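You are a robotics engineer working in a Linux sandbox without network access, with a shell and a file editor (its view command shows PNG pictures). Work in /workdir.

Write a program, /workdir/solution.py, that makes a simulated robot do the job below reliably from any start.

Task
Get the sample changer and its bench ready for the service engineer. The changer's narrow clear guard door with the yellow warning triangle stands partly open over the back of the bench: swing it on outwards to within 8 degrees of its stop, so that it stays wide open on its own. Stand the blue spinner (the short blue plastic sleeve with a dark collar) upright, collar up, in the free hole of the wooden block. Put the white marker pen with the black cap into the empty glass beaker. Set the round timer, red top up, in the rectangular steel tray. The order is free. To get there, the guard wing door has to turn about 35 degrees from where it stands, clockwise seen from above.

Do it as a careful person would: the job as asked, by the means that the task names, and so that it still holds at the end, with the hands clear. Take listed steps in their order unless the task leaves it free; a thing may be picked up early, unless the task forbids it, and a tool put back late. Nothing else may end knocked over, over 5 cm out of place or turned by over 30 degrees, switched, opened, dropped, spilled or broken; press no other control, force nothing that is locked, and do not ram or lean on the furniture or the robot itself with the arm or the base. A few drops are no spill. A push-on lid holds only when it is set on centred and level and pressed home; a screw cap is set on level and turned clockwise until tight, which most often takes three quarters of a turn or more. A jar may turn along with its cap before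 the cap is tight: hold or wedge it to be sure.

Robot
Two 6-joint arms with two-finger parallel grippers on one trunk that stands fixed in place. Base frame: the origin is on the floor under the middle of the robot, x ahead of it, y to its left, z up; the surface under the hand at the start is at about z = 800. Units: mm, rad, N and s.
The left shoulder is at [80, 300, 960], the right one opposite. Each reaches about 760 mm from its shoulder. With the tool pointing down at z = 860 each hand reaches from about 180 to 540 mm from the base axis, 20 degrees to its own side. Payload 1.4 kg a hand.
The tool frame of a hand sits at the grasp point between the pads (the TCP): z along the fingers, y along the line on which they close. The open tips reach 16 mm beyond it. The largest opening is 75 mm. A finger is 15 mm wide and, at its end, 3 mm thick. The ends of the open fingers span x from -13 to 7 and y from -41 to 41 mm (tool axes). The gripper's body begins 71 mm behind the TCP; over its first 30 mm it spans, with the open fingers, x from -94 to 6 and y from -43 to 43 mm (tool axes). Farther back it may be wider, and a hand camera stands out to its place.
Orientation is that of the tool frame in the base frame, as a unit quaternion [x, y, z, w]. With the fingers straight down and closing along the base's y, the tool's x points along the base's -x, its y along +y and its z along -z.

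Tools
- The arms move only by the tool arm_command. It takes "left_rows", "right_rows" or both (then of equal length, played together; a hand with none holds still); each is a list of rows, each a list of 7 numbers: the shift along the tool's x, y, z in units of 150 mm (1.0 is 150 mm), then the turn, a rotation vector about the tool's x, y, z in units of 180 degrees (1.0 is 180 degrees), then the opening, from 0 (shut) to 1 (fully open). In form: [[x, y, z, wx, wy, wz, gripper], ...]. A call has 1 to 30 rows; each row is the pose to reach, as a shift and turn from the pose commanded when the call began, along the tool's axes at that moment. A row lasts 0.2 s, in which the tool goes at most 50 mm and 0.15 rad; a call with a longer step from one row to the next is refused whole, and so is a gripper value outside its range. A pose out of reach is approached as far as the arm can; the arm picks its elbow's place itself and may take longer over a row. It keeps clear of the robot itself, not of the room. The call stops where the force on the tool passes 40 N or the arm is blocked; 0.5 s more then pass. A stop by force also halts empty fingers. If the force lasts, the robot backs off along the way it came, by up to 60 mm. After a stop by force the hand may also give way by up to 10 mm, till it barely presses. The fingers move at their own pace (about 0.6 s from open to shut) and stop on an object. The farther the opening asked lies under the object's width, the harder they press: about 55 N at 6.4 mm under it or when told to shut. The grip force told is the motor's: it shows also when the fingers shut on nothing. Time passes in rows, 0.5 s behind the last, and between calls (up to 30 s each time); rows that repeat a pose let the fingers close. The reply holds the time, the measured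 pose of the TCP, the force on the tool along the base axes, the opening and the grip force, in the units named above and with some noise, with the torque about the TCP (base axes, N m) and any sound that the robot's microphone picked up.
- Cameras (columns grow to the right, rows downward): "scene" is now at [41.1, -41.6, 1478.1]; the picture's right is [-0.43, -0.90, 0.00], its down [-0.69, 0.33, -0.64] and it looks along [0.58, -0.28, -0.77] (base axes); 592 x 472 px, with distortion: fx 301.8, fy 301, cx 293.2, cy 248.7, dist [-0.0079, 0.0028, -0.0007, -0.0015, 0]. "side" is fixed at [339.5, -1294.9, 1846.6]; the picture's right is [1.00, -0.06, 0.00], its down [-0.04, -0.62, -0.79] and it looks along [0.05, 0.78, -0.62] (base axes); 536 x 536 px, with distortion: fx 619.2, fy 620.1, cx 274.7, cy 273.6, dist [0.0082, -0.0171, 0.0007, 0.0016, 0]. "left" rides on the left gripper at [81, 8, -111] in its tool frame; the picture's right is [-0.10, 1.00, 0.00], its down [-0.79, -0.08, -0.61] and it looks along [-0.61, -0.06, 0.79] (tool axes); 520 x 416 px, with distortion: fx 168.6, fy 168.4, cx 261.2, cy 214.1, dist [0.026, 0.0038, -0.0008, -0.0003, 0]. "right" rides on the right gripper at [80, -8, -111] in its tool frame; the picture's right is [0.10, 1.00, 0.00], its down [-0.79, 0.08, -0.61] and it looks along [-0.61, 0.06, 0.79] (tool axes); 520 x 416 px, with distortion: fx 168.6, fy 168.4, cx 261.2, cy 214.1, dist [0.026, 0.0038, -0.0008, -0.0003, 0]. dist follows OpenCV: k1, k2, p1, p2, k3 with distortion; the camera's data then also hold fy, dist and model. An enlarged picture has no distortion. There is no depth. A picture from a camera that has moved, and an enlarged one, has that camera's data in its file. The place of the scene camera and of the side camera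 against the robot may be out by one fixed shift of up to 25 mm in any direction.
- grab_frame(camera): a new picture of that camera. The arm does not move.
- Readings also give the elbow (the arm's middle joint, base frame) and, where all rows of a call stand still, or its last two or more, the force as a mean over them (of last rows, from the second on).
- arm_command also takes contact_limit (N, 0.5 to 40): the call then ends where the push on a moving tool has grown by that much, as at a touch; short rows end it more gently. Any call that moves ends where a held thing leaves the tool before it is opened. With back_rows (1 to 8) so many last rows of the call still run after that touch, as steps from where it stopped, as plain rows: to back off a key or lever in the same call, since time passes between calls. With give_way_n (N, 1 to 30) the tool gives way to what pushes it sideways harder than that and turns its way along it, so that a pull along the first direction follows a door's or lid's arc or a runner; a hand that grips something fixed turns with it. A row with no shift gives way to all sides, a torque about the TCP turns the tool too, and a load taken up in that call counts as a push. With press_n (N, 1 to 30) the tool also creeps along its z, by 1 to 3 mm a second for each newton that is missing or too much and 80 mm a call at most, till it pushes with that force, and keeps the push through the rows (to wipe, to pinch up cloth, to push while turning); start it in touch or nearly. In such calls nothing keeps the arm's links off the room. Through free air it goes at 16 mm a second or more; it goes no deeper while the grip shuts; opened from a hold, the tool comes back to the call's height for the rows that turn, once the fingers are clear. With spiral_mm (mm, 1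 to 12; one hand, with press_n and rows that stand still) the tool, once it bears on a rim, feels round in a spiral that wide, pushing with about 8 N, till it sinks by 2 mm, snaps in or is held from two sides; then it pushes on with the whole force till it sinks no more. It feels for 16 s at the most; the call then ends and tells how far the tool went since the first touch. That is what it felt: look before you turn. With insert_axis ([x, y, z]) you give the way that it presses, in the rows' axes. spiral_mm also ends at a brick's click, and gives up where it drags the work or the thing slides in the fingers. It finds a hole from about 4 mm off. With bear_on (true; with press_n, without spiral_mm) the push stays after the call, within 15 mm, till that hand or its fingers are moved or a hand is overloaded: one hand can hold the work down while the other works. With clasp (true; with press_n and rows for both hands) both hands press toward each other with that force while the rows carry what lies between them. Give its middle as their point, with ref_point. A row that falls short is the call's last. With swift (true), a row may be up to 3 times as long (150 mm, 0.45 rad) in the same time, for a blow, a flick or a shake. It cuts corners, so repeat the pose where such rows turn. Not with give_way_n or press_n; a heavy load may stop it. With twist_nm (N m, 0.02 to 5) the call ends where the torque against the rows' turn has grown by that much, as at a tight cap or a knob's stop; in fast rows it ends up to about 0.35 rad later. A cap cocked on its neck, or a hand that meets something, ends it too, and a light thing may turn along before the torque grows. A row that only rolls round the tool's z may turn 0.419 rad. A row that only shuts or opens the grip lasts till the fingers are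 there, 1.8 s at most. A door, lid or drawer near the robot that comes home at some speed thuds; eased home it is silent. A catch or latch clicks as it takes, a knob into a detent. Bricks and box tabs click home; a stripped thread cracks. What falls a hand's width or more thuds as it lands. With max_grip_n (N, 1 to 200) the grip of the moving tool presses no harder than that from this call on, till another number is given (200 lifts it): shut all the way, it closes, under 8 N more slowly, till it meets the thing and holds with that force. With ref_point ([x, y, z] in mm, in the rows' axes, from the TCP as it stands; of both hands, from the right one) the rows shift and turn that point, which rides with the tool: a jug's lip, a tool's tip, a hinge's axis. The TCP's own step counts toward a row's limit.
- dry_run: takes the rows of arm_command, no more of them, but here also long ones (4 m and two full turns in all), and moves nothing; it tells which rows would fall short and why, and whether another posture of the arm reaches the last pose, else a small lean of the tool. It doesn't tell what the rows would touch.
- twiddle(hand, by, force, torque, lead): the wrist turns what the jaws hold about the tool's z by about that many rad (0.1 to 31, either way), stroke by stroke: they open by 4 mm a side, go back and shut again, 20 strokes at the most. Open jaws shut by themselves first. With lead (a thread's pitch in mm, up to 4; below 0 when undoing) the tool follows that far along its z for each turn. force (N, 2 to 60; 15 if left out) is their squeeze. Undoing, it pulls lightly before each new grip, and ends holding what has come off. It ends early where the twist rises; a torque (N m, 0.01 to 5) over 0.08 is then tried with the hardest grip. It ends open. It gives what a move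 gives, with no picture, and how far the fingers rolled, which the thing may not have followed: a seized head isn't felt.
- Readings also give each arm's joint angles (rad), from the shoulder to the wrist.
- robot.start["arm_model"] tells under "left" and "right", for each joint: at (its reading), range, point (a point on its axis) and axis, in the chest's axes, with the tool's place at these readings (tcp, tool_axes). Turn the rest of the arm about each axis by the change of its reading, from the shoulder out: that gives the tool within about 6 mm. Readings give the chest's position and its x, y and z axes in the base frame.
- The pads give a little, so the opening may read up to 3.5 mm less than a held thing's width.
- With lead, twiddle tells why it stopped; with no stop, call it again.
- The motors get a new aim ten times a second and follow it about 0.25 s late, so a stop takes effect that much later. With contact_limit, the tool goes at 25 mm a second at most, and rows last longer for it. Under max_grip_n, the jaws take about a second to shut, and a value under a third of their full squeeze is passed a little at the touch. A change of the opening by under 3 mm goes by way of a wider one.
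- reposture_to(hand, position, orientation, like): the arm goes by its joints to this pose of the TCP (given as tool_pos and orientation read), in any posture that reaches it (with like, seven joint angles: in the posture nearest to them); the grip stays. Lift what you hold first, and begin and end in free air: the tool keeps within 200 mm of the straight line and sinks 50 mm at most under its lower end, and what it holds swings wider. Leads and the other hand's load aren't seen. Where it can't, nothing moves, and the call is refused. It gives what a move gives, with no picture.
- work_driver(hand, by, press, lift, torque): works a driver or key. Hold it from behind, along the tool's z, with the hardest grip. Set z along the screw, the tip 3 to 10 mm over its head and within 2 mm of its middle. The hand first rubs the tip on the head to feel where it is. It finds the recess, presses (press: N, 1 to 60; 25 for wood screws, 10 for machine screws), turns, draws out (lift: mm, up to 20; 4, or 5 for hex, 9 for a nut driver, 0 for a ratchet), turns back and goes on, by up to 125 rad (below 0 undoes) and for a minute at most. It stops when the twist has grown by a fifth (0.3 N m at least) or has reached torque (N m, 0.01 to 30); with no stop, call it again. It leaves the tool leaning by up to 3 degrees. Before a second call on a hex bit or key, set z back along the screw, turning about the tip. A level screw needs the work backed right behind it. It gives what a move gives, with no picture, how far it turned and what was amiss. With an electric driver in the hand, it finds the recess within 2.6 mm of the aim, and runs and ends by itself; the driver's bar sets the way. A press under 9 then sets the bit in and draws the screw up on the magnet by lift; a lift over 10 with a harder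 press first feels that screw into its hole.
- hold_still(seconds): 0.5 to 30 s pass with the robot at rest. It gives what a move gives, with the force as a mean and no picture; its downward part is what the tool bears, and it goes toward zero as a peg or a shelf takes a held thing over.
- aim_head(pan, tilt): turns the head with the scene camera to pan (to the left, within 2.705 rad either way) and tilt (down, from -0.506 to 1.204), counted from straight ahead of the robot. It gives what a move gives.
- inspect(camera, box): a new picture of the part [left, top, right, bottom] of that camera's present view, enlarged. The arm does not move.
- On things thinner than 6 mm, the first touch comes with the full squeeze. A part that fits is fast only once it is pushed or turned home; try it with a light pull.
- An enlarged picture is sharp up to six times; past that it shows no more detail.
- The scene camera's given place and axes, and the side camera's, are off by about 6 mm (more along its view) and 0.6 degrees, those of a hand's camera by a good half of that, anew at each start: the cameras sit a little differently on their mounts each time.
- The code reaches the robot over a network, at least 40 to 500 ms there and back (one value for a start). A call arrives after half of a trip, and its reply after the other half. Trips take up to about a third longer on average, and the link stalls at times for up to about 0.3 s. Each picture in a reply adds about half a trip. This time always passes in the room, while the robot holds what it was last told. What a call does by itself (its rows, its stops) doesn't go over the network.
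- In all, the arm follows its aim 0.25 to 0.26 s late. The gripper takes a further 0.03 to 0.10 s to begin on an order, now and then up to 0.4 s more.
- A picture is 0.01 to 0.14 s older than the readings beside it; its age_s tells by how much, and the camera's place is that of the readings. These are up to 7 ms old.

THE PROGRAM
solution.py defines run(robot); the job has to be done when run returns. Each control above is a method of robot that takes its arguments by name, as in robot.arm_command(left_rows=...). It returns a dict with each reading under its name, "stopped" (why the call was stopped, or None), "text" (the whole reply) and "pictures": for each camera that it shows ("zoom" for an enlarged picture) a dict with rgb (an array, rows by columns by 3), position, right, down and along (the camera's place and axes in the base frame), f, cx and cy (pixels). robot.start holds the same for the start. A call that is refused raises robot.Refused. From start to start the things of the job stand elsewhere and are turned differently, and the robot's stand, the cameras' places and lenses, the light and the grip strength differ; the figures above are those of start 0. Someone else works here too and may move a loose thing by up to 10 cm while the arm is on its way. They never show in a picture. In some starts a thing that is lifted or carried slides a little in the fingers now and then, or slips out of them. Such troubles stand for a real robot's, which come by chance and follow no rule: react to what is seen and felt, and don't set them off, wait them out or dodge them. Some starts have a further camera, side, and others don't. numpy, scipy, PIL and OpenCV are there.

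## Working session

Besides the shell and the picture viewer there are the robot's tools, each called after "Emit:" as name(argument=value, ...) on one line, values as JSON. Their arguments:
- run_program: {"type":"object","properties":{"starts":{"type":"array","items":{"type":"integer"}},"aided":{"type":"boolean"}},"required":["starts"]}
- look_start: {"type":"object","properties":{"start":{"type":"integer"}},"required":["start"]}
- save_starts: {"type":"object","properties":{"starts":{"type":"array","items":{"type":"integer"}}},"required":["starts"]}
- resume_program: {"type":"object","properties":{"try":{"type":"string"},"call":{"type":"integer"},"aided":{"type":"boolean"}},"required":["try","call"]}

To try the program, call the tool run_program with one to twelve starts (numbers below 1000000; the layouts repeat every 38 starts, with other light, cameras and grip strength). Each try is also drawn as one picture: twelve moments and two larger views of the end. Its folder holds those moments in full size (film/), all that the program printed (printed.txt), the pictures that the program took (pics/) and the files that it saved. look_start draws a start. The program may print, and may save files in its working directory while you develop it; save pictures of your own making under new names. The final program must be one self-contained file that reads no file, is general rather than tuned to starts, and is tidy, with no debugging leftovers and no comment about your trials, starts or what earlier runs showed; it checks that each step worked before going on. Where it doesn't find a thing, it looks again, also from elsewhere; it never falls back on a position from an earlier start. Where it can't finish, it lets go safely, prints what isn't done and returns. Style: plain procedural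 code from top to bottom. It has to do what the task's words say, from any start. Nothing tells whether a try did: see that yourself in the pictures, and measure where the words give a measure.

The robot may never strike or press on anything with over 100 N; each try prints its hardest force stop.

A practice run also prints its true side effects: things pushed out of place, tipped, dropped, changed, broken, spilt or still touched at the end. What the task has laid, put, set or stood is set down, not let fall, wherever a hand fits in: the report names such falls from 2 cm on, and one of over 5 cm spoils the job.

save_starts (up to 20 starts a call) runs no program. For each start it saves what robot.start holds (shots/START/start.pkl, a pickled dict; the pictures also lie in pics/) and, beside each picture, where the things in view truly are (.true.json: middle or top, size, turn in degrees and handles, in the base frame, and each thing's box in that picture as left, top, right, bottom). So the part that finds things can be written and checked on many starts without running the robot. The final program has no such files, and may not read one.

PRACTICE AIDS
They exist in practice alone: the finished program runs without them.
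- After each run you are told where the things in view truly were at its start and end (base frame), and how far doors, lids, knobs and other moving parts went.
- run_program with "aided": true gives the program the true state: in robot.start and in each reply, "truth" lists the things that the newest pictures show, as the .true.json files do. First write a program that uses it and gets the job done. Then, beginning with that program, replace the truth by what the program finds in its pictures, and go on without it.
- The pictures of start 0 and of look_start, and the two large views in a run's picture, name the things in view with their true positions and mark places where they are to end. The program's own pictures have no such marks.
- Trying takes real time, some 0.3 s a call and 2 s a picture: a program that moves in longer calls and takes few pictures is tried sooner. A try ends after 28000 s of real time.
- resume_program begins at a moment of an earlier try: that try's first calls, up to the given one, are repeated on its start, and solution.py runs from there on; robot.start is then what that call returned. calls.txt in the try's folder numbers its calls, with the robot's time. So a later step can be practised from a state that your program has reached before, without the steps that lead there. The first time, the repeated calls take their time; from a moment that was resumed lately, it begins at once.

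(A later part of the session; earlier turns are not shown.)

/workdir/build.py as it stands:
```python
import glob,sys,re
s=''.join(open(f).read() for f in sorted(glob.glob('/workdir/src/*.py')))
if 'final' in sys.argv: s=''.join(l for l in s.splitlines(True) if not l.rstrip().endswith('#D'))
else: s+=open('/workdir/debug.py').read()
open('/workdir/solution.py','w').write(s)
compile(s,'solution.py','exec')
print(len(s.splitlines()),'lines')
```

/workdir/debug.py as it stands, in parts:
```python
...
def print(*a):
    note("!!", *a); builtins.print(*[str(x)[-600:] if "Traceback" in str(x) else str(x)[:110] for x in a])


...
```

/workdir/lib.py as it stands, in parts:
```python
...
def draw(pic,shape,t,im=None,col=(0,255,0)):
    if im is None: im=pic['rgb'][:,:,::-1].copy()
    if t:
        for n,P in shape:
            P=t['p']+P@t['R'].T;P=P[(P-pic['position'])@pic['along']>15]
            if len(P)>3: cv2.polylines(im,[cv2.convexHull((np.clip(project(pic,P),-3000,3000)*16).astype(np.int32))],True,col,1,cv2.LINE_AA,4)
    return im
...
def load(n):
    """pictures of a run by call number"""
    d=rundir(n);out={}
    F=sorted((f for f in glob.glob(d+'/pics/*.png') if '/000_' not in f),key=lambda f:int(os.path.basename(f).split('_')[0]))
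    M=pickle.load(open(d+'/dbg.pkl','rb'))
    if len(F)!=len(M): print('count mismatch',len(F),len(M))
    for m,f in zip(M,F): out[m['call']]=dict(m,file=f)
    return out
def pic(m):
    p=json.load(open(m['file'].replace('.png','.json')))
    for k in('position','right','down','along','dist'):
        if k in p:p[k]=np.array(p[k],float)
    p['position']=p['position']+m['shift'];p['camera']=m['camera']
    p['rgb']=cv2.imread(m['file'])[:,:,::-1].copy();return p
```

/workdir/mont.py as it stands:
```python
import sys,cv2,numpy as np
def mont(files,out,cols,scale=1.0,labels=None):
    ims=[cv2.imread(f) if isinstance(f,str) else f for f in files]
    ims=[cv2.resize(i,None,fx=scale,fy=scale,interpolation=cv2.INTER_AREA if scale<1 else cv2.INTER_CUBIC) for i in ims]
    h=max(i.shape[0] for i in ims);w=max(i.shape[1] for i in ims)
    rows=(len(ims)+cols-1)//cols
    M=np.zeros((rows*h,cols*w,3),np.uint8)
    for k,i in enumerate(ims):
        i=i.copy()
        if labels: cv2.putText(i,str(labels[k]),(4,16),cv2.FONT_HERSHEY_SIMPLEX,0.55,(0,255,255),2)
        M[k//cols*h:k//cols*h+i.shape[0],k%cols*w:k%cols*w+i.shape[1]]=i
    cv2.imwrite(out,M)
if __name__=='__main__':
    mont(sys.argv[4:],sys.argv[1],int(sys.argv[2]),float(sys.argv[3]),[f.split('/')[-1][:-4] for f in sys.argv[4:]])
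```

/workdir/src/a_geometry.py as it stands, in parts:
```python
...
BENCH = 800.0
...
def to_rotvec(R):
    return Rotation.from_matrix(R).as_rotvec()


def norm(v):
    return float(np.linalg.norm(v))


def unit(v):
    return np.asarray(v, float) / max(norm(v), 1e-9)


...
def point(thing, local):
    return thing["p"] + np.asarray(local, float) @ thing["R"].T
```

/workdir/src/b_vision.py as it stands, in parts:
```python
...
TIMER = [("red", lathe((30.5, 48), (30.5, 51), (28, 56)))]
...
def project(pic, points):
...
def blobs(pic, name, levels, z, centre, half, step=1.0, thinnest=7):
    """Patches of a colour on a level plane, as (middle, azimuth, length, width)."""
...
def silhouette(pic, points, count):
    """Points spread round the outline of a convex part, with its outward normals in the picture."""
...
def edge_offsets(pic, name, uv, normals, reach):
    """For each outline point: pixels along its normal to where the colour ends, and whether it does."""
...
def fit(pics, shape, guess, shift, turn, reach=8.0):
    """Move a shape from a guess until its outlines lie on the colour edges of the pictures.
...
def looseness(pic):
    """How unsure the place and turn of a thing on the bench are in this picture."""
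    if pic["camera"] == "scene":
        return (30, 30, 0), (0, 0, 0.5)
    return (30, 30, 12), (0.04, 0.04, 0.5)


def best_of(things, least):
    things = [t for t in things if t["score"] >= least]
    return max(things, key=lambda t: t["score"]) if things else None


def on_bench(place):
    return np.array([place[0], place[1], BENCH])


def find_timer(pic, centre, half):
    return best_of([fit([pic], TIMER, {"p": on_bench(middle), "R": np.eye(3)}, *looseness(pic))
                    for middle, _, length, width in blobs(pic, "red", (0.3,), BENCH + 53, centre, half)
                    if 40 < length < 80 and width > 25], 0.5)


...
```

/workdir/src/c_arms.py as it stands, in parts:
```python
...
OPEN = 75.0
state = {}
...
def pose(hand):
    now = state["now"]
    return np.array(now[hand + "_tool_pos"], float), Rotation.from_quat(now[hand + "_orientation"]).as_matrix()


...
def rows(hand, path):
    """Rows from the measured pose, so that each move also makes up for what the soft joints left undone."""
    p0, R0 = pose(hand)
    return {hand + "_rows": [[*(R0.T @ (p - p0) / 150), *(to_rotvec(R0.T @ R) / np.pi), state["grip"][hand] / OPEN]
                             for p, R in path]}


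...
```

```bash
cd /workdir; sed -n 10,75p runs/011_start4/log.txt | cut -c1-260
```

```text
[19 19] seen timer {p [372.5  36.6 800. ] x [57.3 -0.7  0. ] z [-0.  -0.  57.3] s 0.92} err [-1.5  4.6]
[19 19] seen tray {p [ 349.5 -255.8  800. ] x [15.5 55.2  0. ] z [ 0.   0.  57.3] s 0.89} err [-2.5  1.2]
[19 19] seen spinner {p [348.  154.3 808. ] x [ -5.1   0.1 -57.1] z [-57.1   1.1   5.2] s 0.78} err [-1.8  4. ]
[19 19] seen pen {p [268.9 341.9 809. ] x [ -0.    0.  -57.3] z [ -0.  -57.3  -0. ] s 0.60} err [-1.2  4.9]
[19 19] seen beaker {p [358.8 245.3 800. ] x [57.  -5.8  0. ] z [-0.  -0.  57.3] s 0.72} err [-1.2  5.3]
[19 19] plan timer (1.09 right 3.14 -0.30) None
    #20 mv r n4 to [  28.6 -557.6 1084.1] err [-0.1  0.1  0.2] rot 0.1 F [ 0.2 -1.4 -0.8] open 74.9  
[20 27] way room 28 lift 0 0
    #22 mv r n25 to [ 451.6 -346.6 1003.7] err [-4.6 -0.8 -1.7] rot 1.0 F [-4.1  0.1 -1.2] open 74.9  
    #23 mv r n15 to [372.5  36.6 912. ] err [ 2.8 -1.7 -1.2] rot 0.3 F [-6.3 -8.2 -1.7] open 74.9  
[24 37] far timer {p [370.2  35.7 806.3] x [57.3 -1.  -0.4] z [ 0.4  0.  57.3] s 1.00} shift [-1.9 -0.9  0. ]
    #25 mv r n1 to [370.6  35.7 898.3] err [ 1.9 -1.  -1.7] rot 0.3 F [4.3 4.9 2.3] open 74.9  
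[26 39] near timer {p [369.2  36.5 806.8] x [57.3 -1.7 -0.5] z [ 0.5  0.  57.3] s 1.00} [-0.9  0.8  0.6]
    #27 mv r n1 to [369.7  36.5 890.8] err [1.3 0.  2.6] rot 0.2 F [3.  2.7 2.1] open 74.9  
[28 40] near timer {p [368.9  36.9 806.9] x [57.2 -2.4 -0.5] z [ 0.5 -0.  57.3] s 1.00} [-0.3  0.4  0. ]
    #29 mv r n7 to [369.4  36.9 828.9] err [0.5 1.3 3.1] rot 0.6 F [ 0.1 -0.2  2.2] open 74.9  
[29 43] grasp timer [369.9  38.2 832. ] truth (374.00 32.00 817.00)
    #30 mv r n4 to [369.9  38.2 832. ] err [ 0.  -0.3  0. ] rot 0.1 F [-0.2  0.7  2.9] open 60.9  
    #31 mv r n3 to [369.9  37.9 867. ] err [ -5.1  -6.4 -23.1] rot 2.7 F [ 0.8 -0.1 -4. ] open 60.9  
    #32 mv r n2 to [369.9  37.9 867. ] err [-0.3 -0.7  1.8] rot 0.2 F [-1.6 -2.9 -4.1] open 60.9  
[32 47] placing 1.18 -15.00
[33 47] way room 28 lift 0 0
    #35 mv r n12 to [ 348.3 -256.9  882.1] err [-0.8  6.7  3.8] rot 1.2 F [ 3.7  1.2 -0.9] open 60.5  
[36 51] confirm tray ([-8.  2.  0.] [ 0.   0.  57.3] 0.73)
    #37 mv r n2 to [ 340.3 -254.9  869.1] err [-0.3 -0.3 -0.3] rot 0.3 F [ 2.7  1.7 -1.4] open 60.5  
    #38 mv r n3 to [ 340.3 -254.9  849.1] err [1.8 0.5 3. ] rot 1.0 F [-0.4  0.  -0.1] open 60.5 {'contact_limit': 20} 
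    #39 mv r n1 to [ 342.1 -254.4  812.1] err [ 0.7 -0.1 29.5] rot 0.2 F [ 0.6 -0.3  5.9] open 60.5 press 
    #40 mv r n4 to [ 342.8 -254.5  841.6] err [ 2.8 -0.1 -1.2] rot 0.6 F [-0.1 -0.7  2.8] open 74.9  
    #41 mv r n5 to [ 345.6 -254.6  910.4] err [-3.6 -0.6 -8.1] rot 1.0 F [ 0.8  0.5 -2. ] open 74.9  
    #42 mv r n1 to [ 345.6 -254.6  910.4] err [1.4 0.1 0.5] rot 0.1 F [-0.5 -0.1 -3.3] open 74.9  
[42 63] way room 28 lift 0 0
    #44 mv r n20 to [  26.6 -557.4 1084.1] err [ 1.1 -1.7 -3.6] rot 0.8 F [ 3.4 -2.4 -1.2] open 74.9  
[45 68] seen tray {p [ 347.6 -256.7  800. ] x [15.5 55.2  0. ] z [ 0.   0.  57.3] s 0.86} err [-4.4  0.3]
[46 68] seen timer {p [ 338.7 -253.3  800. ] x [57.2  3.4  0. ] z [-0.   0.  57.3] s 0.50} err [-1.3  0.7]
[46 68] plan spinner (0.94 right 0.00 0.52) None
    #47 mv r n4 to [  27.7 -559.1 1080.5] err [-0.3  0.2  0.1] rot 0.2 F [ 1.3  1.  -2.4] open 74.9  
[47 71] way room 28 lift 0 25
    dry: right hand would fall short: row 14, 15, 16, 17, 18, 19, 20 (row 14: joint 4 at its end (1 is at the shoulder); short by 56.0 mm and 4.416 rad; another posture of the arm reaches the last pose)
[48 71] way room 28 lift 25 0
    dry: right hand would fall short: row 15, 16, 17, 18, 19, 20 (row 15: joint 4 at its end (1 is at the shoulder); short by 59.0 mm and 4.503 rad; another posture of the arm reaches the last pose)
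[49 71] way room 27 lift 0 0
    dry: right hand would fall short: row 15, 16, 17, 18, 19, 20 (row 15: joint 4 at its end (1 is at the shoulder); short by 57.0 mm and 4.398 rad; another posture of the arm reaches the last pose)
[50 71] way room 27 lift 0 50
    dry: right hand would fall short: row 14, 15, 16, 17, 18, 19, 20 (row 14: joint 4 at its end (1 is at the shoulder); short by 59.0 mm and 4.695 rad; another posture of the arm reaches the last pose)
[51 71] way room 27 lift 25 25
    dry: right hand would fall short: row 14, 15, 16, 17, 18, 19, 20 (row 14: joint 4 at its end (1 is at the shoulder); short by 58.0 mm and 4.538 rad; another posture of the arm reaches the last pose)
[52 71] way room 27 lift 50 0
    dry: right hand would fall short: row 15, 16, 17, 18, 19, 20 (row 15: joint 4 at its end (1 is at the shoulder); short by 61.0 mm and 4.608 rad; another posture of the arm reaches the last pose)
[53 71] way room 26 lift 25 50
    dry: right hand would fall short: row 14, 15, 16, 17, 18, 19, 20 (row 14: joint 4 at its end (1 is at the shoulder); short by 41.0 mm and 4.817 rad; another posture of the arm reaches the last pose)
[54 71] way room 26 lift 50 25
    dry: right hand would fall short: row 15, 16, 17, 18, 19, 20 (row 15: joint 4 at its end (1 is at the shoulder); short by 62.0 mm and 4.747 rad; another posture of the arm reaches the last pose)
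!! spinner: no clear way
    #56 mv r n3 to [  27.4 -558.9 1125.6] err [-1.2  2.1  1.8] rot 0.7 F [ 2.1  2.7 -5.5] open 74.9  
[56 75] way room 28 lift 0 0
    #58 mv r n2 to [  26.6 -557.4 1084.1] err [ 0.8 -0.8  2.7] rot 0.6 F [-1.9 -2.6  4.2] open 74.9  
[59 76] seen block {p [515.7 153.3 800. ] x [  0.1 -57.3   0. ] z [ 0.   0.  57.3] s 0.87} err None
[61 76] seen spinner {p [346.1 153.5 808. ] x [ -5.1   0.1 -57.1] z [-57.1   1.1   5.2] s 0.78} err [-3.7  3.2]
[61 76] plan spinner (0.93 right 0.00 0.52) None
    #62 mv r n4 to [  27.4 -558.2 1086.8] err [-0.4  0.6 -1.5] rot 0.1 F [-0.9 -4.4  5.1] open 74.9  
[62 79] way room 28 lift 0 0
    dry: right hand would fall short: row 15, 16, 17, 18, 19, 20 (row 15: joint 4 at its end (1 is at the shoulder); short by 58.0 mm and 4.451 rad; another posture of the arm reaches the last pose)
[63 79] way room 28 lift 0 25
    dry: right hand would fall short: row 14, 15, 16, 17, 18, 19, 20 (row 14: joint 4 at its end (1 is at the shoulder); short by 56.0 mm and 4.451 rad; another posture of the arm reaches the last pose)
[64 79] way room 28 lift 25 0
    dry: right hand would fall short: row 15, 16, 17, 18, 19, 20 (row 15: joint 4 at its end (1 is at the shoulder); short by 59.0 mm and 4.538 rad; another posture of the arm reaches the last pose)
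```

```bash
cd /workdir; python3 - <<'E'
from lib import *
D=load(11);print(list(D)[:30])
ims=[]
for k in (36,45,46):
    p=pic(D[k]);ims.append(cv2.resize(p['rgb'][:,:,::-1],(520,416)))
p=pic(D[46]);t=find_timer(p,[338,-253,800],110);print(t)
ims.append(cv2.resize(draw(p,TIMER,t),(520,416)))
cv2.imwrite('v/m.png',np.vstack([np.hstack(ims[:2]),np.hstack(ims[2:])]))
E
```

```text
[10, 11, 12, 13, 14, 15, 16, 17, 18, 19, 24, 26, 28, 36, 45, 46, 59, 60, 61, 74, 75, 76, 89, 90, 91, 104, 105, 106, 119, 120]
None
```

View /workdir/v/m.png

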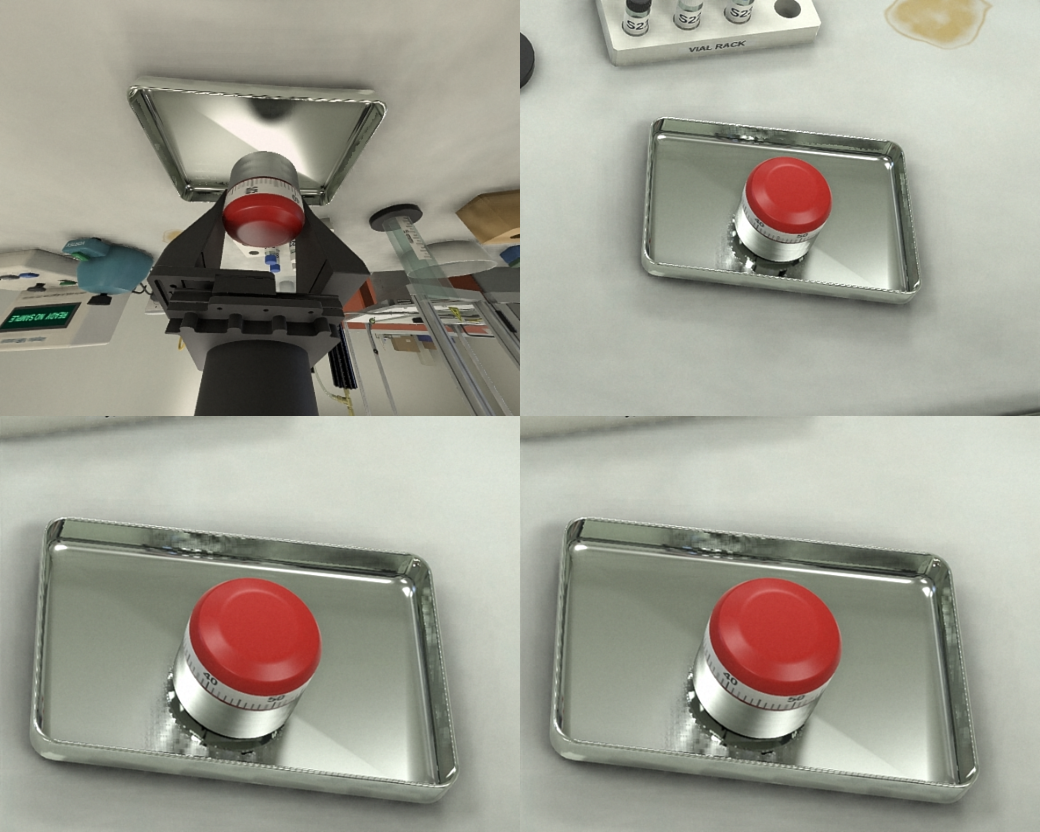

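```bash
cd /workdir; python3 - <<'E'
from lib import *
D=load(11)
for k,c in ((46,[338,-253,800]),(15,[372,36,800])):
    p=pic(D[k]);print(blobs(p,'red',(0.3,),853,c,110))
    t=fit([p],TIMER,{'p':np.array(c,float),'R':np.eye(3)},*looseness(p));print(t['p'],t['score'],p['f'])
    P,n=silhouette(p,point(t,TIMER[0][1]),60);o,g=edge_offsets(p,'red',project(p,P),n,4);print(o,g.sum())
    t=fit([p],TIMER,{'p':np.array(c,float),'R':np.eye(3)},(30,30,12),0);print(t['p'],t['score'])
E
```

```text
[(array([ 339. , -251.1,  853. ]), 2.417814125399688, np.float64(55.38803522164046), np.float64(53.45187703181273))]
[ 338.7 -253.3  800. ] 0.5 1630.6
[ 0.4  0.4  0.7  0.8  0.7  0.8  0.3  0.3  0.3  0.   0.1 -0.   0.   0.1 -0.   0.3 -0.   0.4  0.2  0.5  0.5  0.7  0.9  0.9  1.3  1.2  1.5  1.7  2.1  2.2  2.5  2.8  3.2  3.   3.1  3.   2.6  2.6  2.2
  1.9  2.3  2.3  2.4  2.   2.   2.   1.6  1.8  1.6  1.5  1.6  1.3  1.3  1.2  0.9  1.2  0.7  0.5 -0.1  0.2] 60
[ 334.2 -249.   810.6] 1.0
[(array([372.1,  37.2, 853. ]), -2.9452319690764845, np.float64(54.514064605458564), np.float64(52.710213169942705))]
[372.5  36.6 800. ] 0.9333333333333333 1641.8
[ 1.5  1.1  1.1  1.   0.6  0.7  0.4  0.4  0.4  0.3  0.4  0.2  0.4  0.2  0.2  0.2  0.3  0.3  0.4  0.4  0.4  0.7  0.6  0.7  0.9  1.   1.1  1.4  1.1  1.   0.6  0.8  0.2 -0.1  0.2  0.4  0.3  0.6  0.6
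  0.8  0.6  0.8  0.6  0.4  0.6  0.6  0.8  0.7  0.6  0.7  0.6  0.6  0.4  0.1  0.2  0.8  0.7  1.1  1.5  1.3] 60
[369.8  36.1 805.2] 1.0
```

```bash
cd /workdir; cat > ed.py <<'E'
def sub(f,a,b,n=1):
    f='/workdir/src/'+[x for x in __import__('os').listdir('/workdir/src') if x.startswith(f)][0]
    s=open(f).read(); assert s.count(a)>=1,(f,a); open(f,'w').write(s.replace(a,b) if n==0 else s.replace(a,b,n))
def between(f,a,b,new):
    f='/workdir/src/'+[x for x in __import__('os').listdir('/workdir/src') if x.startswith(f)][0]
    s=open(f).read(); i=s.index(a); j=s.index(b,i+1) if b else len(s); open(f,'w').write(s[:i]+new+s[j:])
E
python3 - <<'E'
from ed import *
between('b','def find_timer','def find_spinner','''def find_timer(pic, centre, half):
    things = []
    for middle, _, length, width in blobs(pic, "red", (0.3,), BENCH + 53, centre, half):
        if 40 < length < 80 and width > 25:
            thing = fit([pic], TIMER, {"p": on_bench(middle), "R": np.eye(3)}, *looseness(pic))
            things.append(dict(thing, score=fit([pic], TIMER, thing, 8, 0)["score"]))
    return best_of(things, 0.5)


''')
between('c','def rows','def in_reach','''def rows(hand, path):
    """Rows from the measured pose, so that each move also makes up for what the soft joints left undone."""
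    (p0, R0), turn, found = pose(hand), np.zeros(3), []
    for p, R in path:
        short = to_rotvec(R0.T @ R)
        turn = min(short, short - 2 * np.pi * unit(short), key=lambda way: norm(way - turn))
        found.append([*(R0.T @ (p - p0) / 150), *(turn / np.pi), state["grip"][hand] / OPEN])
    return {hand + "_rows": found}


''')
E
python3 build.py
```

```text
1328 lines
```

Emit:
run_program(starts=[4], aided=true)

```text
start 4: the program ran to its end; ended at 1007 s after 591 calls; force stops 0; side effects: beaker was pushed out of place; picture: runs/012_start4/film.png
truly, at the start (base frame, mm): guard wing door middle [761.0, 92.0, 1194.0], turned to 65.0 degrees (shut 0.0, open 100.0); spare spinner middle [313.0, 151.0, 811.0], turned -90.0 degrees; free spinner block hole top [520.0, 60.0, 806.0], turned -90.0 degrees; marker pen middle [270.0, 270.0, 809.0], turned -90.0 degrees; lab beaker middle [360.0, 240.0, 847.0], turned 45.0 degrees; kitchen timer middle [374.0, 32.0, 817.0], turned -16.0 degrees; parts tray middle [352.0, -257.0, 812.0], turned 74.0 degrees; vial cap middle [535.0, -278.0, 861.0], turned -90.0 degrees; sample vial middle [535.0, -278.0, 834.0], turned -90.0 degrees; vial cap middle [535.0, -232.0, 861.0], turned -90.0 degrees; sample vial middle [535.0, -232.0, 834.0], turned -90.0 degrees; vial cap middle [535.0, -186.0, 861.0], turned -90.0 degrees; vial rack middle [560.0, -255.0, 812.0], turned -90.0 degrees; sample vial middle [535.0, -186.0, 834.0], turned -90.0 degrees; vial cap middle [585.0, -278.0, 861.0], turned -90.0 degrees; sample vial middle [585.0, -278.0, 834.0], turned -90.0 degrees
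truly, at the end (base frame, mm): guard wing door middle [709.0, 143.0, 1194.0], turned to 100.0 degrees (shut 0.0, open 100.0); spare spinner middle [313.0, 151.0, 811.0], turned -90.0 degrees; free spinner block hole top [520.0, 60.0, 806.0], turned -90.0 degrees; marker pen middle [315.0, 378.0, 808.0], turned -115.0 degrees; lab beaker middle [372.0, 284.0, 847.0], turned 11.0 degrees; kitchen timer middle [378.0, -305.0, 821.0], turned -14.0 degrees; parts tray middle [383.0, -305.0, 812.0], turned 75.0 degrees
truly, parts that move: guard wing door turns from 0 (shut) to 100 (open) degrees: 65 at the start, 65 to 100 on the way, 100 at the end; dial turns from 0 (shut) to 355 (open) degrees: 0 at the start, 0 to 0.1 on the way, 0.1 at the end; mixer switch turns from -12 (shut) to 12 (open) degrees: -12 at the start, -12 to -12 on the way, -12 at the end; rubber mixer cup slides from 0 (shut) to 4 (open) mm: -0 at the start, -0 to -0 on the way, -0 at the end; top bench drawer slides from 0 (shut) to 380 (open) mm: 0 at the start, 0 to 0 on the way, 0 at the end; lock key slides from 0 (shut) to 3 (open) mm: -0 at the start, -0 to -0 on the way, -0 at the end; console power switch turns from -12 (shut) to 12 (open) degrees: 12 at the start, 12 to 12 on the way, 12 at the end; tune key slides from 0 (shut) to 3 (open) mm: -0 at the start, -0 to -0 on the way, -0 at the end
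timer: it slipped from the fingers
spinner: the arm fell short
spinner: the arm fell short
spinner: the arm fell short
spinner: the arm fell short
spinner: the arm fell short
spinner: the arm fell short
spinner: the arm fell short
spinner: the arm fell short
pen: it slipped from the fingers
pen: it did not go into its place
pen: the beaker is not where it was seen
pen: the beaker is not where it was seen
pen: the beaker is not where it was seen
pen: the beaker is not where it was seen
pen: the beaker is not where it was seen
Not done: spinner, pen
```

```bash
cd /workdir; sed -n 24,110p runs/012_start4/log.txt | grep -v "way room" | cut -c1-230
```

```text
    #28 mv r n1 to [369.4  36.9 891. ] err [-1.3 -1.4 -1.3] rot 0.4 F [2.2 1.7 0.1] open 74.9  
[29 40] near timer {p [368.9  37.3 806.7] x [57.3 -2.1 -0.5] z [ 0.5 -0.1 57.3] s 1.00} [-0.1  0.4 -0.3]
    #30 mv r n7 to [369.3  37.3 828.7] err [1.5 2.  4.9] rot 1.0 F [-1.2 -0.7  1.7] open 74.9  
    #31 mv r n1 to [369.3  37.3 828.7] err [-0.2 -0.7 -1.6] rot 0.1 F [-4.5 -5.8  1.6] open 74.9  
[31 44] grasp timer [369.1  36.6 827.1] truth (374.00 32.00 817.00)
    #32 mv r n4 to [369.1  36.6 827.1] err [-0.5  0.3 -0.4] rot 0.2 F [-3.7 -4.2  0.9] open 61.2  
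    #33 mv r n3 to [368.6  36.9 861.7] err [ -5.   -5.6 -18.9] rot 2.9 F [-1.3 -2.  -4. ] open 61.2  
    #34 mv r n2 to [368.6  36.9 861.7] err [-1.3 -1.  -0.8] rot 0.1 F [-0.4  0.4 -3.9] open 61.2  
[34 49] placing 1.18 -15.00
    #37 mv r n12 to [ 347.6 -256.5  877.4] err [ 50.  137.   15.2] rot 7.2 F [-1.9 -1.4 -0.6] open 0.0  stopped in row 8 (right hand): the held thing left the tool; the commanded pose is now the measured one
        ['stopped in row 8 (right hand): the held thing left the tool; the commanded pose is now the measured one']
!! timer: it slipped from the fingers
    #38 mv r n3 to [ 397.6 -119.5  937.6] err [-0.1  0.4 -8.6] rot 1.1 F [ 0.5 -0.5 -2.1] open 74.5  
    #40 mv r n25 to [ 108.4 -575.8 1068.8] err [ 0.7 -3.1 -1.1] rot 0.9 F [ 2.4 -1.9  2.7] open 74.5  
    #41 mv r n4 to [  26.6 -557.4 1084.1] err [-1.1  2.   1.5] rot 0.2 F [ 0.7  0.8 -3.2] open 74.5  
[42 61] seen tray {p [ 377.5 -304.4  800. ] x [13.9 55.6  0. ] z [ 0.   0.  57.3] s 0.89} err [-5.5  0.6]
[46 61] seen timer {p [386.5 -10.  800. ] x [57.2 -3.5  0. ] z [-0.   0.  57.3] s 1.00} err [-3.5  4. ]
[46 61] plan timer (1.09 right 2.88 -0.30) None
    #47 mv r n4 to [  25.5 -555.4 1085.6] err [-0.1  0.5 -0.2] rot 0.2 F [ 1.  -0.4  0.7] open 74.5  
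    #49 mv r n25 to [ 449.8 -304.5  985.3] err [-3.9  0.5  0.7] rot 0.3 F [-6.1 -0.1 -2.5] open 74.5  
    #50 mv r n11 to [386.5 -10.  912. ] err [ 1.4 -0.2  1.4] rot 0.1 F [-1.5 -2.5 -1. ] open 74.5  
[51 74] far timer {p [385.7  -9.7 805.6] x [57.3  0.7 -0.5] z [ 0.5  0.  57.3] s 1.00} shift [-0.4  0.3  0. ]
    #52 mv r n2 to [386.2  -9.7 897.6] err [4.2 1.7 4.3] rot 0.5 F [1.8 1.8 1.5] open 74.5  
    #53 mv r n1 to [386.2  -9.7 897.6] err [-0.2 -0.7 -4.3] rot 0.3 F [ 0.5 -1.5  1.2] open 74.5  
    #54 mv r n1 to [386.2  -9.7 897.6] err [-0.6 -0.7 -2.3] rot 0.3 F [5.1 3.9 1. ] open 74.5  
[55 77] near timer {p [385.   -8.6 806.5] x [57.3  1.2 -0.8] z [ 0.8 -0.1 57.3] s 1.00} [-0.5  1.   0.9]
    #56 mv r n1 to [385.7  -8.7 890.5] err [1.4 0.9 3.3] rot 0.4 F [2.1 0.5 0.8] open 74.5  
    #57 mv r n1 to [385.7  -8.7 890.5] err [-1.2 -0.2 -2.2] rot 0.2 F [ 0.1 -1.  -0.8] open 74.5  
[58 80] near timer {p [385.   -8.5 806.3] x [57.3  1.5 -0.7] z [ 0.7 -0.1 57.3] s 1.00} [-0.1  0.2 -0.2]
    #59 mv r n7 to [385.6  -8.5 828.3] err [1.1 1.3 4.2] rot 0.4 F [0.3 0.3 2.4] open 74.5  
    #60 mv r n1 to [385.6  -8.5 828.3] err [ 0.6 -0.3 -0.1] rot 0.3 F [2.5 3.1 1.1] open 74.5  
[60 84] grasp timer [386.2  -8.8 828.2] truth (390.00 -14.00 817.00)
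    #61 mv r n4 to [386.2  -8.8 828.2] err [ 0.  -0.1 -1.1] rot 0.0 F [1.3 2.1 2.7] open 60.9  
    #62 mv r n3 to [386.2  -8.9 862.1] err [ -6.6  -5.3 -18.2] rot 2.8 F [-2.4 -2.6 -2.6] open 60.9  
    #63 mv r n2 to [386.2  -8.9 862.1] err [-1.  -1.1 -0.7] rot 0.3 F [ 1.1 -0.3 -4.5] open 60.9  
[63 88] placing 1.17 -15.00
    #66 mv r n12 to [ 378.2 -304.4  904. ] err [0.8 4.7 2.1] rot 1.1 F [ 6.4  1.7 -1.2] open 60.9  
    #67 mv r n1 to [ 378.2 -304.4  879. ] err [1.6 0.5 5.8] rot 1.7 F [-1.9 -0.1  0.6] open 60.9  
[68 93] confirm tray ([-2.  0.  0.] [ 0.   0.  57.3] 0.67)
    #69 mv r n2 to [ 376.2 -304.4  866. ] err [-0.4 -0.4  0.1] rot 0.2 F [-4.4 -0.7 -0.7] open 60.9  
    #70 mv r n3 to [ 376.2 -304.4  846. ] err [ 0.1 -0.1 -0.2] rot 0.2 F [ 0.7 -1.7  1. ] open 60.9 {'contact_limit': 20} 
    #71 mv r n1 to [ 376.3 -304.5  805.8] err [ 0.5 -0.4 24.5] rot 0.3 F [0.2 0.2 3.8] open 60.9 press 
    #72 mv r n4 to [ 376.8 -304.9  830.3] err [ 3.9 -0.1  0.1] rot 1.0 F [0.2 0.6 2.2] open 74.9  
    #73 mv r n5 to [ 380.7 -305.   900.4] err [ -3.9   0.1 -10.4] rot 1.3 F [ 0.1  0.3 -2.5] open 74.9  
    #74 mv r n1 to [ 380.7 -305.   900.4] err [ 0.4 -0.1  0.4] rot 0.2 F [-0.5  0.2 -2.7] open 74.9  
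    #76 mv r n1 to [ 381.1 -305.1  925.8] err [ 0.6 -0.4 -0.4] rot 0.3 F [-0.7 -0.2 -2.1] open 74.9  
    #77 mv r n19 to [  26.6 -557.4 1084.1] err [-0.1 -1.   0. ] rot 0.3 F [ 1.4 -0.6 -2.4] open 74.9  
[78 111] seen tray {p [ 377.2 -304.1  800. ] x [13.9 55.6  0. ] z [ 0.   0.  57.3] s 0.85} err [-5.8  0.9]
[79 111] seen timer {p [ 376.2 -304.2  800. ] x [57.3 -2.   0. ] z [-0.   0.  57.3] s 1.00} err [-1.8  0.8]
[79 111] plan spinner (0.93 right 0.00 0.52) None
    #80 mv r n4 to [  26.5 -558.4 1084.1] err [-0.3  0.   0.1] rot 0.2 F [ 0.6 -0.1 -1.7] open 74.9  
    #82 mv r n25 to [ 411.2 -456.5 1029.2] err [-4.6  4.5  4.5] rot 0.3 F [-2.1 -0.8  0. ] open 74.9  
    #83 mv r n25 to [325.9 120.9 923.4] err [ 0.6 -4.  -1. ] rot 0.2 F [ -2.8 -11.8  -1.2] open 74.9  
    #84 mv r n2 to [277.9 155.3 912.1] err [ 0.2 -0.9 -0.1] rot 0.4 F [ -2.2 -11.1  -0.5] open 74.9  
[85 126] far spinner {p [345.8 162.2 806.5] x [ -4.8  -0.2 -57.1] z [-57.1  -1.9   4.8] s 1.00} shift [ 0.2  4.7 -0. ]
    #86 mv r n4 to [278.1 160.  860.2] err [0.7 2.8 3.7] rot 0.5 F [ 0.6 -1.1  1.9] open 44.1  
    #87 mv r n1 to [278.1 160.  860.2] err [ 1.  -0.9 -3.2] rot 0.5 F [ 0.4  7.7 -0.6] open 44.1  
[88 130] near spinner {p [345.4 163.3 810.7] x [ -5.4   0.  -57. ] z [-57.   -1.9   5.4] s 0.90} [-0.3  1.1  4.9]
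    #89 mv r n1 to [277.8 161.  857.1] err [ 0.1 -2.  -1.8] rot 0.4 F [-1.1 -8.8 -0.1] open 44.1  
[90 131] near spinner {p [345.6 163.  811.1] x [ -5.6   0.1 -57. ] z [-57.   -1.8   5.6] s 0.90} [ 0.2 -0.2  0.6]
    #91 mv r n3 to [277.9 160.8 825.7] err [ 0.1 -0.2 29.7] rot 0.4 F [-0.4 -3.7  0.5] open 44.1  
        ["right hand out of reach, approached as far as the arm can: row 1 (row 1: the arm would meet the robot's body; short by 6.0 mm and 0.0 rad)"]
!! spinner: the arm fell short
    #92 mv r n3 to [278.  160.6 900.4] err [  0.4  -2.  -14.8] rot 1.4 F [ 1.2  4.  -1.3] open 44.1  
    #93 mv r n1 to [278.  160.6 900.4] err [0.4 1.  1.8] rot 0.3 F [ 0.2  0.7 -1.2] open 44.1  
    #95 mv r n1 to [278.4 161.6 927.2] err [ 1.1 -0.4 -3.3] rot 0.4 F [ 0.4  5.5 -2.2] open 44.1  
    #96 mv r n25 to [ 442.1 -411.2 1029. ] err [ 2.1  0.5 -5.6] rot 1.1 F [-1.  1. -2.] open 44.1  
    #97 mv r n25 to [  62.6 -572.9 1080. ] err [-3.7 -0.1 -0.3] rot 0.2 F [ 0.9 -3.   2.7] open 44.1  
    #98 mv r n3 to [  26.6 -557.4 1084.1] err [-1.7 -0.4 -0.4] rot 0.3 F [ 1.7 -3.2  1.6] open 44.1  
[99 149] seen block {p [515.3 158.5 800. ] x [  0.1 -57.3   0. ] z [ 0.   0.  57.3] s 0.87} err None
[101 149] seen spinner {p [345.8 158.7 808. ] x [ -5.1   0.1 -57.1] z [-57.1   1.1   5.2] s 0.78} err [-4.   8.4]
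[101 149] plan spinner (0.94 right 0.00 0.52) None
    #102 mv r n4 to [  24.9 -557.8 1083.7] err [ 0.3  1.5 -1.1] rot 0.2 F [ 0.4 -2.1  2.4] open 74.9  
    #104 mv r n25 to [ 412.3 -457.2 1030.3] err [-2.3 -1.1  5.2] rot 1.1 F [-4.1  0.5 -1. ] open 74.9  
    #105 mv r n25 to [326.7 125.2 923.6] err [ 0.5 -2.   3.2] rot 1.1 F [-1.5 -4.6  0.2] open 74.9  
    #106 mv r n2 to [278.1 159.9 912.1] err [-0.8 -0.8 -4.1] rot 0.5 F [-0.4 -8.   0.5] open 74.9  
[107 165] far spinner {p [346.3 162.3 806.2] x [ -4.9  -0.4 -57.1] z [-57.1  -1.9   4.9] s 1.00} shift [ 0.5  0.1 -0. ]
    #108 mv r n4 to [278.6 160.  860. ] err [0.5 1.7 4.6] rot 0.6 F [-0.5 -2.   2.3] open 44.1  
    #109 mv r n1 to [278.6 160.  860. ] err [-0.9 -0.8 -2. ] rot 0.8 F [ 0.8 -0.4  0.7] open 44.1  
```

```bash
cd /workdir; n=$(grep -n "plan pen" runs/012_start4/log.txt | head -1 | cut -d: -f1); sed -n "$n,+125p" runs/012_start4/log.txt | grep -v "way room" | cut -c1-230 | sed 's/ open / /'
```

```text
[256 425] plan pen (0.08 left 0.00 0.00) [306.9 389.1 809. ]
    #257 mv l n4 to [  30.4  560.1 1080.7] err [ 0.  -0.1  0. ] rot 0.0 F [-0.8  0.2 -0.2] 74.9  
    #259 mv l n25 to [284.2 366.4 993.1] err [1.  1.2 3.5] rot 1.4 F [0.7 0.9 1.4] 74.9  
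    #260 mv l n11 to [267.6 228.2 960.5] err [-1.7 -0.2 -0.4] rot 0.7 F [1.1 1.3 1.3] 74.9  
    #261 mv l n2 to [267.6 228.2 910.5] err [-1.2 -2.2  0.2] rot 0.7 F [3.2 0.1 2.4] 74.9  
[262 438] far pen {p [275.6 332.2 812.2] x [ -0.   -0.3 -57.3] z [ -0.  -57.3   0.3] s 0.55} shift [  7.9 -14.    0. ]
    #263 mv l n4 to [275.5 214.2 864.4] err [-1.2  1.4 -0.3] rot 0.2 F [-0.7  3.9  1.3] 38.1  
[264 440] near pen {p [272.2 337.6 820.7] x [  0.   -1.2 -57.3] z [ -0.  -57.3   1.2] s 0.46} [-3.3  5.5 10.4]
    #265 mv l n1 to [272.2 219.7 866.8] err [-0.1 -1.7 -2.1] rot 0.6 F [ 0.7 -1.5 -1. ] 38.1  
[266 442] near pen {p [271.9 339.3 821.3] x [  0.   -1.4 -57.3] z [  0.2 -57.3   1.4] s 0.46} [0.1 1.7 1. ]
    #267 mv l n3 to [272.3 221.3 835.8] err [1.6 1.2 2.8] rot 0.4 F [-1.1 -1.   1.8] 38.1  
    #268 mv l n1 to [272.3 221.3 835.8] err [ 1.5  0.7 -0.5] rot 0.3 F [0.1 0.1 1.3] 38.1  
[268 445] grasp pen [273.8 222.  835.3] truth (270.00 270.00 809.00)
    #269 mv l n4 to [273.8 222.  835.3] err [-0.2  0.4  1.2] rot 0.0 F [-0.1  0.1  2.2] 0.0  
!! pen: it slipped from the fingers
    #270 mv l n3 to [273.6 222.4 881.5] err [-3.6  1.8 -6.7] rot 1.2 F [-0.4  0.  -2.5] 38.1  
    #272 mv l n2 to [270.  224.2 924.8] err [0.2 0.2 0.1] rot 0.1 F [ 0.3  1.2 -2.4] 38.1  
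    #273 mv l n25 to [ 180.8  524.2 1031.2] err [-1.3 -0.3 -4.6] rot 0.9 F [ 1.  -1.3 -2.7] 38.1  
    #274 mv l n11 to [  26.6  557.4 1084.1] err [ 1.2 -0.9  0.2] rot 0.6 F [ 0.6 -1.2 -4.4] 38.1  
[275 458] seen beaker {p [365.6 235.7 800. ] x [57.  -6.1  0. ] z [-0.  -0.  57.3] s 0.73} err [ 5.6 -4.3]
[277 458] seen pen {p [270.6 332.8 809. ] x [  0.    0.  -57.3] z [ -1.5 -57.3  -0. ] s 0.58} err [ 4.8 -5.2]
[277 458] plan pen (0.31 left 0.00 0.00) [317.7 434.6 809. ]
    #278 mv l n4 to [  27.8  556.5 1084.3] err [0.  0.1 0.4] rot 0.2 F [ 1.   0.5 -1. ] 74.9  
    #280 mv l n25 to [290.4 368.9 980. ] err [1.1 3.2 4.3] rot 1.3 F [-2.3  0.6  0.7] 74.9  
    #281 mv l n12 to [267.5 214.8 935.5] err [-2.1  0.1 -1.2] rot 0.6 F [ 1.5 -0.4  1.2] 74.9  
    #282 mv l n1 to [267.5 214.8 910.5] err [-1.  -0.   0.6] rot 0.5 F [ 0.6 -0.4  1.3] 74.9  
[283 472] far pen {p [270.5 334.3 815.1] x [  0.4   0.  -57.3] z [ -1.3 -57.3  -0. ] s 0.67} shift [0.5 1.5 0. ]
    #284 mv l n3 to [267.9 216.3 866.5] err [-0.1 -2.  -0.7] rot 0.5 F [0.5 0.2 2.6] 38.1  
[285 474] near pen {p [267.  328.4 807.4] x [  0.4   0.6 -57.3] z [ -1.1 -57.3  -0.6] s 0.58} [-3.3 -5.8 -8.9]
    #286 mv l n2 to [264.6 210.5 849.6] err [0.8 1.  1.4] rot 0.5 F [0.7 2.1 2.7] 38.1  
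[287 476] near pen {p [265.6 326.4 807.3] x [  0.4   0.8 -57.3] z [ -1.4 -57.3  -0.8] s 0.58} [-2.  -2.  -0.4]
    #288 mv l n4 to [262.7 208.4 817.3] err [0.6 1.  2.5] rot 0.2 F [-0.8  0.   5.7] 37.8  
[288 478] grasp pen [263.3 209.4 819.8] truth (264.00 271.00 808.00)
    #289 mv l n4 to [263.3 209.4 819.8] err [ 1.5 -0.1 -0.5] rot 0.4 F [-0.2 -0.3  2.8] 16.8  
    #290 mv l n3 to [264.8 209.3 854.3] err [-5.4  3.7 -7.3] rot 1.4 F [-2.2  1.7 -1.5] 16.8  
    #291 mv l n1 to [264.8 209.3 854.3] err [ 0.1 -0.8  0.1] rot 0.3 F [ 0.6  1.3 -3.9] 16.8  
    #293 mv l n1 to [264.9 208.5 879.4] err [ 0.  -0.4 -1. ] rot 0.3 F [ 2.5  0.7 -1.9] 16.8  
    #294 mv l n5 to [274.4 324.8 875.5] err [ 1.8 -4.   2.9] rot 0.4 F [ 3.5 -2.7  0.1] 16.8  
    #295 mv l n1 to [274.4 324.8 850.5] err [ 0.3 -0.1  3.2] rot 0.8 F [-0.8 -1.3  1.7] 16.8  
    #296 mv l n2 to [274.4 324.8 836.5] err [ 0.3  0.2 -0.1] rot 0.3 F [ 0.8 -1.   1.9] 16.8  
    #297 mv l n1 to [274.7 325.  806.4] err [ 1.5  1.8 17.3] rot 0.8 F [-0.2 -0.2  2.7] 16.8 press 
    #298 mv l n4 to [276.2 326.8 823.7] err [-0.9 -0.1 -2. ] rot 0.5 F [0.3 0.4 3.8] 35.7  
    #299 mv l n4 to [275.3 326.7 871.7] err [-4.4  0.1 -5. ] rot 1.1 F [-0.6  0.8 -2.4] 35.7  
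    #301 mv l n25 to [164.2 531.  998. ] err [ 1.  -1.2 -5.3] rot 1.3 F [ 0.1  0.1 -3.7] 35.7  
    #302 mv l n15 to [  26.6  557.4 1084.1] err [-1.1  1.3 -0.5] rot 0.3 F [ 0.1  1.6 -0.3] 35.7  
[303 504] seen beaker {p [366.  237.1 800. ] x [56.9 -6.8  0. ] z [-0.  -0.  57.3] s 0.73} err [ 6.  -2.9]
[305 504] seen pen {p [326.9 431.5 809. ] x [  0.    0.  -57.3] z [-22.1 -52.9  -0. ] s 0.70} err [ 6.  -3.3]
[305 504] plan pen (1.10 left 0.00 0.52) None
    #306 mv l n4 to [  25.5  558.7 1083.6] err [0.1 0.  0.4] rot 0.1 F [0.2 1.1 0.7] 74.5  
    #308 mv l n25 to [233.7 459.9 979.8] err [0.8 0.5 4.5] rot 1.5 F [-1.1  0.   0.7] 74.5  
    #309 mv l n16 to [281.3 322.6 935.5] err [-2.6 -1.  -2. ] rot 1.0 F [0.2 0.9 1.2] 74.5  
    #310 mv l n1 to [281.3 322.6 910.5] err [-0.2 -0.6  1.4] rot 0.5 F [ 0.  -0.1  2.3] 74.5  
[311 518] far pen {p [326.8 431.6 820. ] x [  1.3   2.2 -57.2] z [-21.9 -52.9  -2.5] s 0.78} shift [0.4 0.  0. ]
    #312 mv l n4 to [281.7 322.7 866.4] err [-0.3 -0.3  1.5] rot 0.8 F [-0.2 -0.6  1.8] 37.8  
[313 521] near pen {p [323.1 432.  819.4] x [  1.5   3.3 -57.2] z [-21.7 -52.9  -3.6] s 0.73} [-3.3  0.4 -2.8]
    #314 mv l n1 to [278.5 323.1 855.6] err [ 2.  -0.1 -0.4] rot 0.4 F [-0.2 -0.9  2. ] 37.8  
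[315 522] near pen {p [321.5 432.4 819.4] x [  1.4   3.6 -57.2] z [-21.6 -52.9  -3.8] s 0.70} [-1.5  0.4 -0.5]
    #316 mv l n4 to [276.9 323.4 823.1] err [-0.5  1.5  1.4] rot 0.3 F [-0.1 -0.9  6.9] 37.4  
[316 524] grasp pen [276.4 324.9 824.5] truth (295.00 373.00 808.00)
    #317 mv l n4 to [276.4 324.9 824.5] err [ 0.3  0.  -0.3] rot 0.2 F [ 0.2 -1.5  3. ] 16.8  
    #318 mv l n3 to [276.7 324.9 859.2] err [-4.   2.4 -5.8] rot 1.2 F [-0.2 -0.6 -2.8] 16.8  
[318 527] placing 1.06 -52.50
    #321 mv l n2 to [272.7 327.3 903.4] err [-1.6  1.1 -0.8] rot 0.2 F [-0.2 -0.4 -3.2] 16.8  
    #322 mv l n25 to [ 322.   295.1 1115.6] err [-0.5 -1.4 -2.5] rot 0.9 F [-1.3  0.5 -2.1] 16.8  
    #323 mv l n4 to [ 322.   295.1 1035.6] err [4.3 2.6 6.7] rot 1.3 F [0.8 3.4 1.7] 16.8  
[324 536] in hand pen (([97.1  0.9 62.4] [-65.3  -0.4 -24.7] 0.78) ([90.1  0.4 73.5] [-57.8  -0.1 -32.2] 0.47) ([103.3   0.5  42.4] [-76.2  -0.1 -13.8] 0.43))
[325 536] confirm beaker ([ -39.6 -132.1   -2.8] [ 0.6 -0.4 57.3] 0.47)
[325 536] placing 1.04 -75.00
    #328 mv l n5 to [ 307.1  178.2 1033.2] err [-2.7 -0.4  1. ] rot 0.8 F [-3.2 -3.2 -2.3] 16.8  
[329 540] in hand pen (([96.9 -1.2 62.4] [-64.9  -0.  -25.1] 0.72) ([90.2 -1.5 72.9] [-57.6   0.1 -32.4] 0.48) ([102.1   0.5  45.2] [-75.5  -1.  -14.4] 0.41))
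[330 540] confirm beaker ([ 15.9 -63.3   2.2] [-0.3  0.4 57.3] 0.42)
[330 540] placing 1.04 -82.50
    #333 mv l n3 to [ 334.2  116.5 1033.2] err [-0.1 -1.1 -1.7] rot 0.7 F [-5.3 -1.7 -2.7] 16.8  
[334 543] in hand pen (([97.5 -1.8 62.2] [-65.1   0.2 -24.9] 0.68) ([84.3 -1.2 80.8] [-51.4  -0.2 -38.6] 0.30) ([102.6  -0.9  45.6] [-75.6  -0.3 -14.4] 0.47))
[335 543] confirm beaker ([ 119.6 -105.8    1.1] [-1.1  0.3 57.3] 0.47)
!! pen: it did not go into its place
    #337 mv l n2 to [ 334.1  115.4 1081.5] err [-0.2 -0.9 -4.5] rot 1.1 F [-0.4 -0.4 -3.1] 16.8  
    #338 mv l n25 to [279.4 309.5 924.2] err [7.6 0.3 7.2] rot 1.8 F [ 1.4  1.1 -1.3] 16.8  
    #339 mv l n2 to [276.4 324.9 934.5] err [-1.   0.2 -1. ] rot 0.3 F [ 0.9 -0.2  1.6] 16.8  
    #340 mv l n4 to [276.4 324.9 854.5] err [-1.1  0.  -0.4] rot 0.8 F [0.  0.2 2.8] 16.8  
    #341 mv l n1 to [276.4 324.9 840.5] err [ 0.7 -0.3  0.2] rot 0.6 F [-1.2 -0.3  2. ] 16.8  
    #342 mv l n1 to [277.1 324.6 810.7] err [ 0.8  2.  13.3] rot 1.2 F [-2.9 -0.6  7.4] 16.8 press 
    #343 mv l n4 to [277.9 326.6 824. ] err [-3.7  1.8  0.5] rot 0.9 F [-3.3 -1.9  7.9] 35.7  
    #344 mv l n4 to [274.2 328.4 874.5] err [ 0.   1.2 -7. ] rot 0.3 F [ 0.  -1.4 -2.8] 35.7  
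    #346 mv l n25 to [181.4 527.7 980.1] err [-0.1 -1.1 -6.6] rot 1.4 F [-0.3 -1.4 -2.1] 35.7  
    #347 mv l n16 to [  26.6  557.4 1084.1] err [-0.4  0.6 -0.9] rot 0.6 F [ 1.4 -1.  -4. ] 35.7  
[352 572] seen beaker {p [379.1 280.4 800. ] x [56.6 -8.9  0. ] z [-0.  -0.  57.3] s 0.67} err [ 7.1 -3.6]
[354 572] seen pen {p [330.2 433.1 809. ] x [  0.    0.  -57.3] z [-22.6 -52.6  -0. ] s 0.70} err [ 6.7 -3.5]
[354 572] plan pen (0.97 left 0.00 0.52) None
    #355 mv l n4 to [  26.2  558.  1083.2] err [-0.2  0.   0.4] rot 0.2 F [ 0.1  0.6 -1.2] 74.9  
    #357 mv l n25 to [233.5 462.3 980.2] err [0.7 1.8 4.6] rot 1.4 F [-3.5  0.9 -0.5] 74.9  
    #358 mv l n16 to [283.6 324.7 935.5] err [-1.1 -1.2 -1.5] rot 0.2 F [ 4.1 -0.4  1.8] 74.9  
    #359 mv l n1 to [283.6 324.7 910.5] err [ 0.5 -2.  -0.2] rot 0.5 F [-0.1  1.   1.1] 74.9  
[360 588] far pen {p [329.5 433.8 820.4] x [  1.4   2.2 -57.2] z [-22.2 -52.7  -2.5] s 0.79} shift [0.1 0.5 0. ]
    #361 mv l n3 to [283.7 325.2 866.7] err [0.1 0.8 1. ] rot 0.6 F [-0.2 -2.4  2.3] 37.8  
[362 590] near pen {p [325.6 434.4 820.1] x [  1.6   3.2 -57.2] z [-22.1 -52.7  -3.6] s 0.73} [-3.6  0.6 -2.6]
    #363 mv l n1 to [280.2 325.8 856.1] err [-0.1  2.1  0.4] rot 0.5 F [-1.8  0.8  1. ] 37.8  
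[364 592] near pen {p [325.1 433.5 820.4] x [  1.6   3.8 -57.2] z [-22.2 -52.6  -4.1] s 0.72} [-0.8 -0.6 -0.7]
    #365 mv l n4 to [279.3 325.1 823.4] err [1.1 0.2 1.3] rot 0.4 F [-0.6  0.8  3.9] 37.8  
[365 594] grasp pen [280.4 325.3 824.7] truth (297.00 375.00 808.00)
    #366 mv l n4 to [280.4 325.3 824.7] err [ 0.1  0.2 -0.4] rot 0.4 F [0.2 1.5 3.5] 16.8  
    #367 mv l n3 to [280.5 325.5 859.3] err [-4.9  2.3 -5.1] rot 1.3 F [ 1.8  1.7 -4.2] 16.8  
    #368 mv l n1 to [280.5 325.5 859.3] err [ 0.3 -0.5 -0.4] rot 0.1 F [-1.4  3.  -1.7] 16.8  
[368 598] placing 1.08 -45.00
    #371 mv l n1 to [280.8 325.  883.9] err [-0.6 -0.7  0.3] rot 0.0 F [ 1.1  1.  -2.5] 16.8  
    #372 mv l n25 to [ 329.4  328.5 1136.8] err [-0.8  1.7 -5.4] rot 0.6 F [ 0.  -0.1 -3.1] 16.8  
    #373 mv l n1 to [ 327.6  332.5 1156.1] err [-2.  -1.7  2.6] rot 0.5 F [ 0.  -1.  -3.7] 16.8  
    #374 mv l n5 to [ 327.6  332.5 1036.1] err [5.5 3.  6.3] rot 1.5 F [0.4 4.8 1.5] 16.8  
[375 609] in hand pen (([97.2  0.4 62. ] [-65.6  -0.5 -24.4] 0.72) ([88.5  0.3 76.3] [-57.2  -0.5 -32.8] 0.45) ([103.    0.   42.1] [-76.8  -0.4 -13.2] 0.47))
[376 609] confirm beaker None
!! pen: the beaker is not where it was seen
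    #378 mv l n5 to [ 333.1  335.5 1162.4] err [-0.5 -0.5 -3.8] rot 0.3 F [-0.5 -2.2 -3. ] 16.8  
```

```bash
cd /workdir; python3 - <<'E'
from lib import *
D=load(12)
ims=[]
for k in (262,264,266,311,315,324,325,375,376):
    p=pic(D[k]);ims.append(cv2.resize(p['rgb'][:,:,::-1],(400,320)));cv2.putText(ims[-1],str(k),(5,20),0,0.6,(0,0,255),2)
cv2.imwrite('v/m.png',np.vstack([np.hstack(ims[i:i+3]) for i in (0,3,6)]))
E
```

```text
(no output)
```

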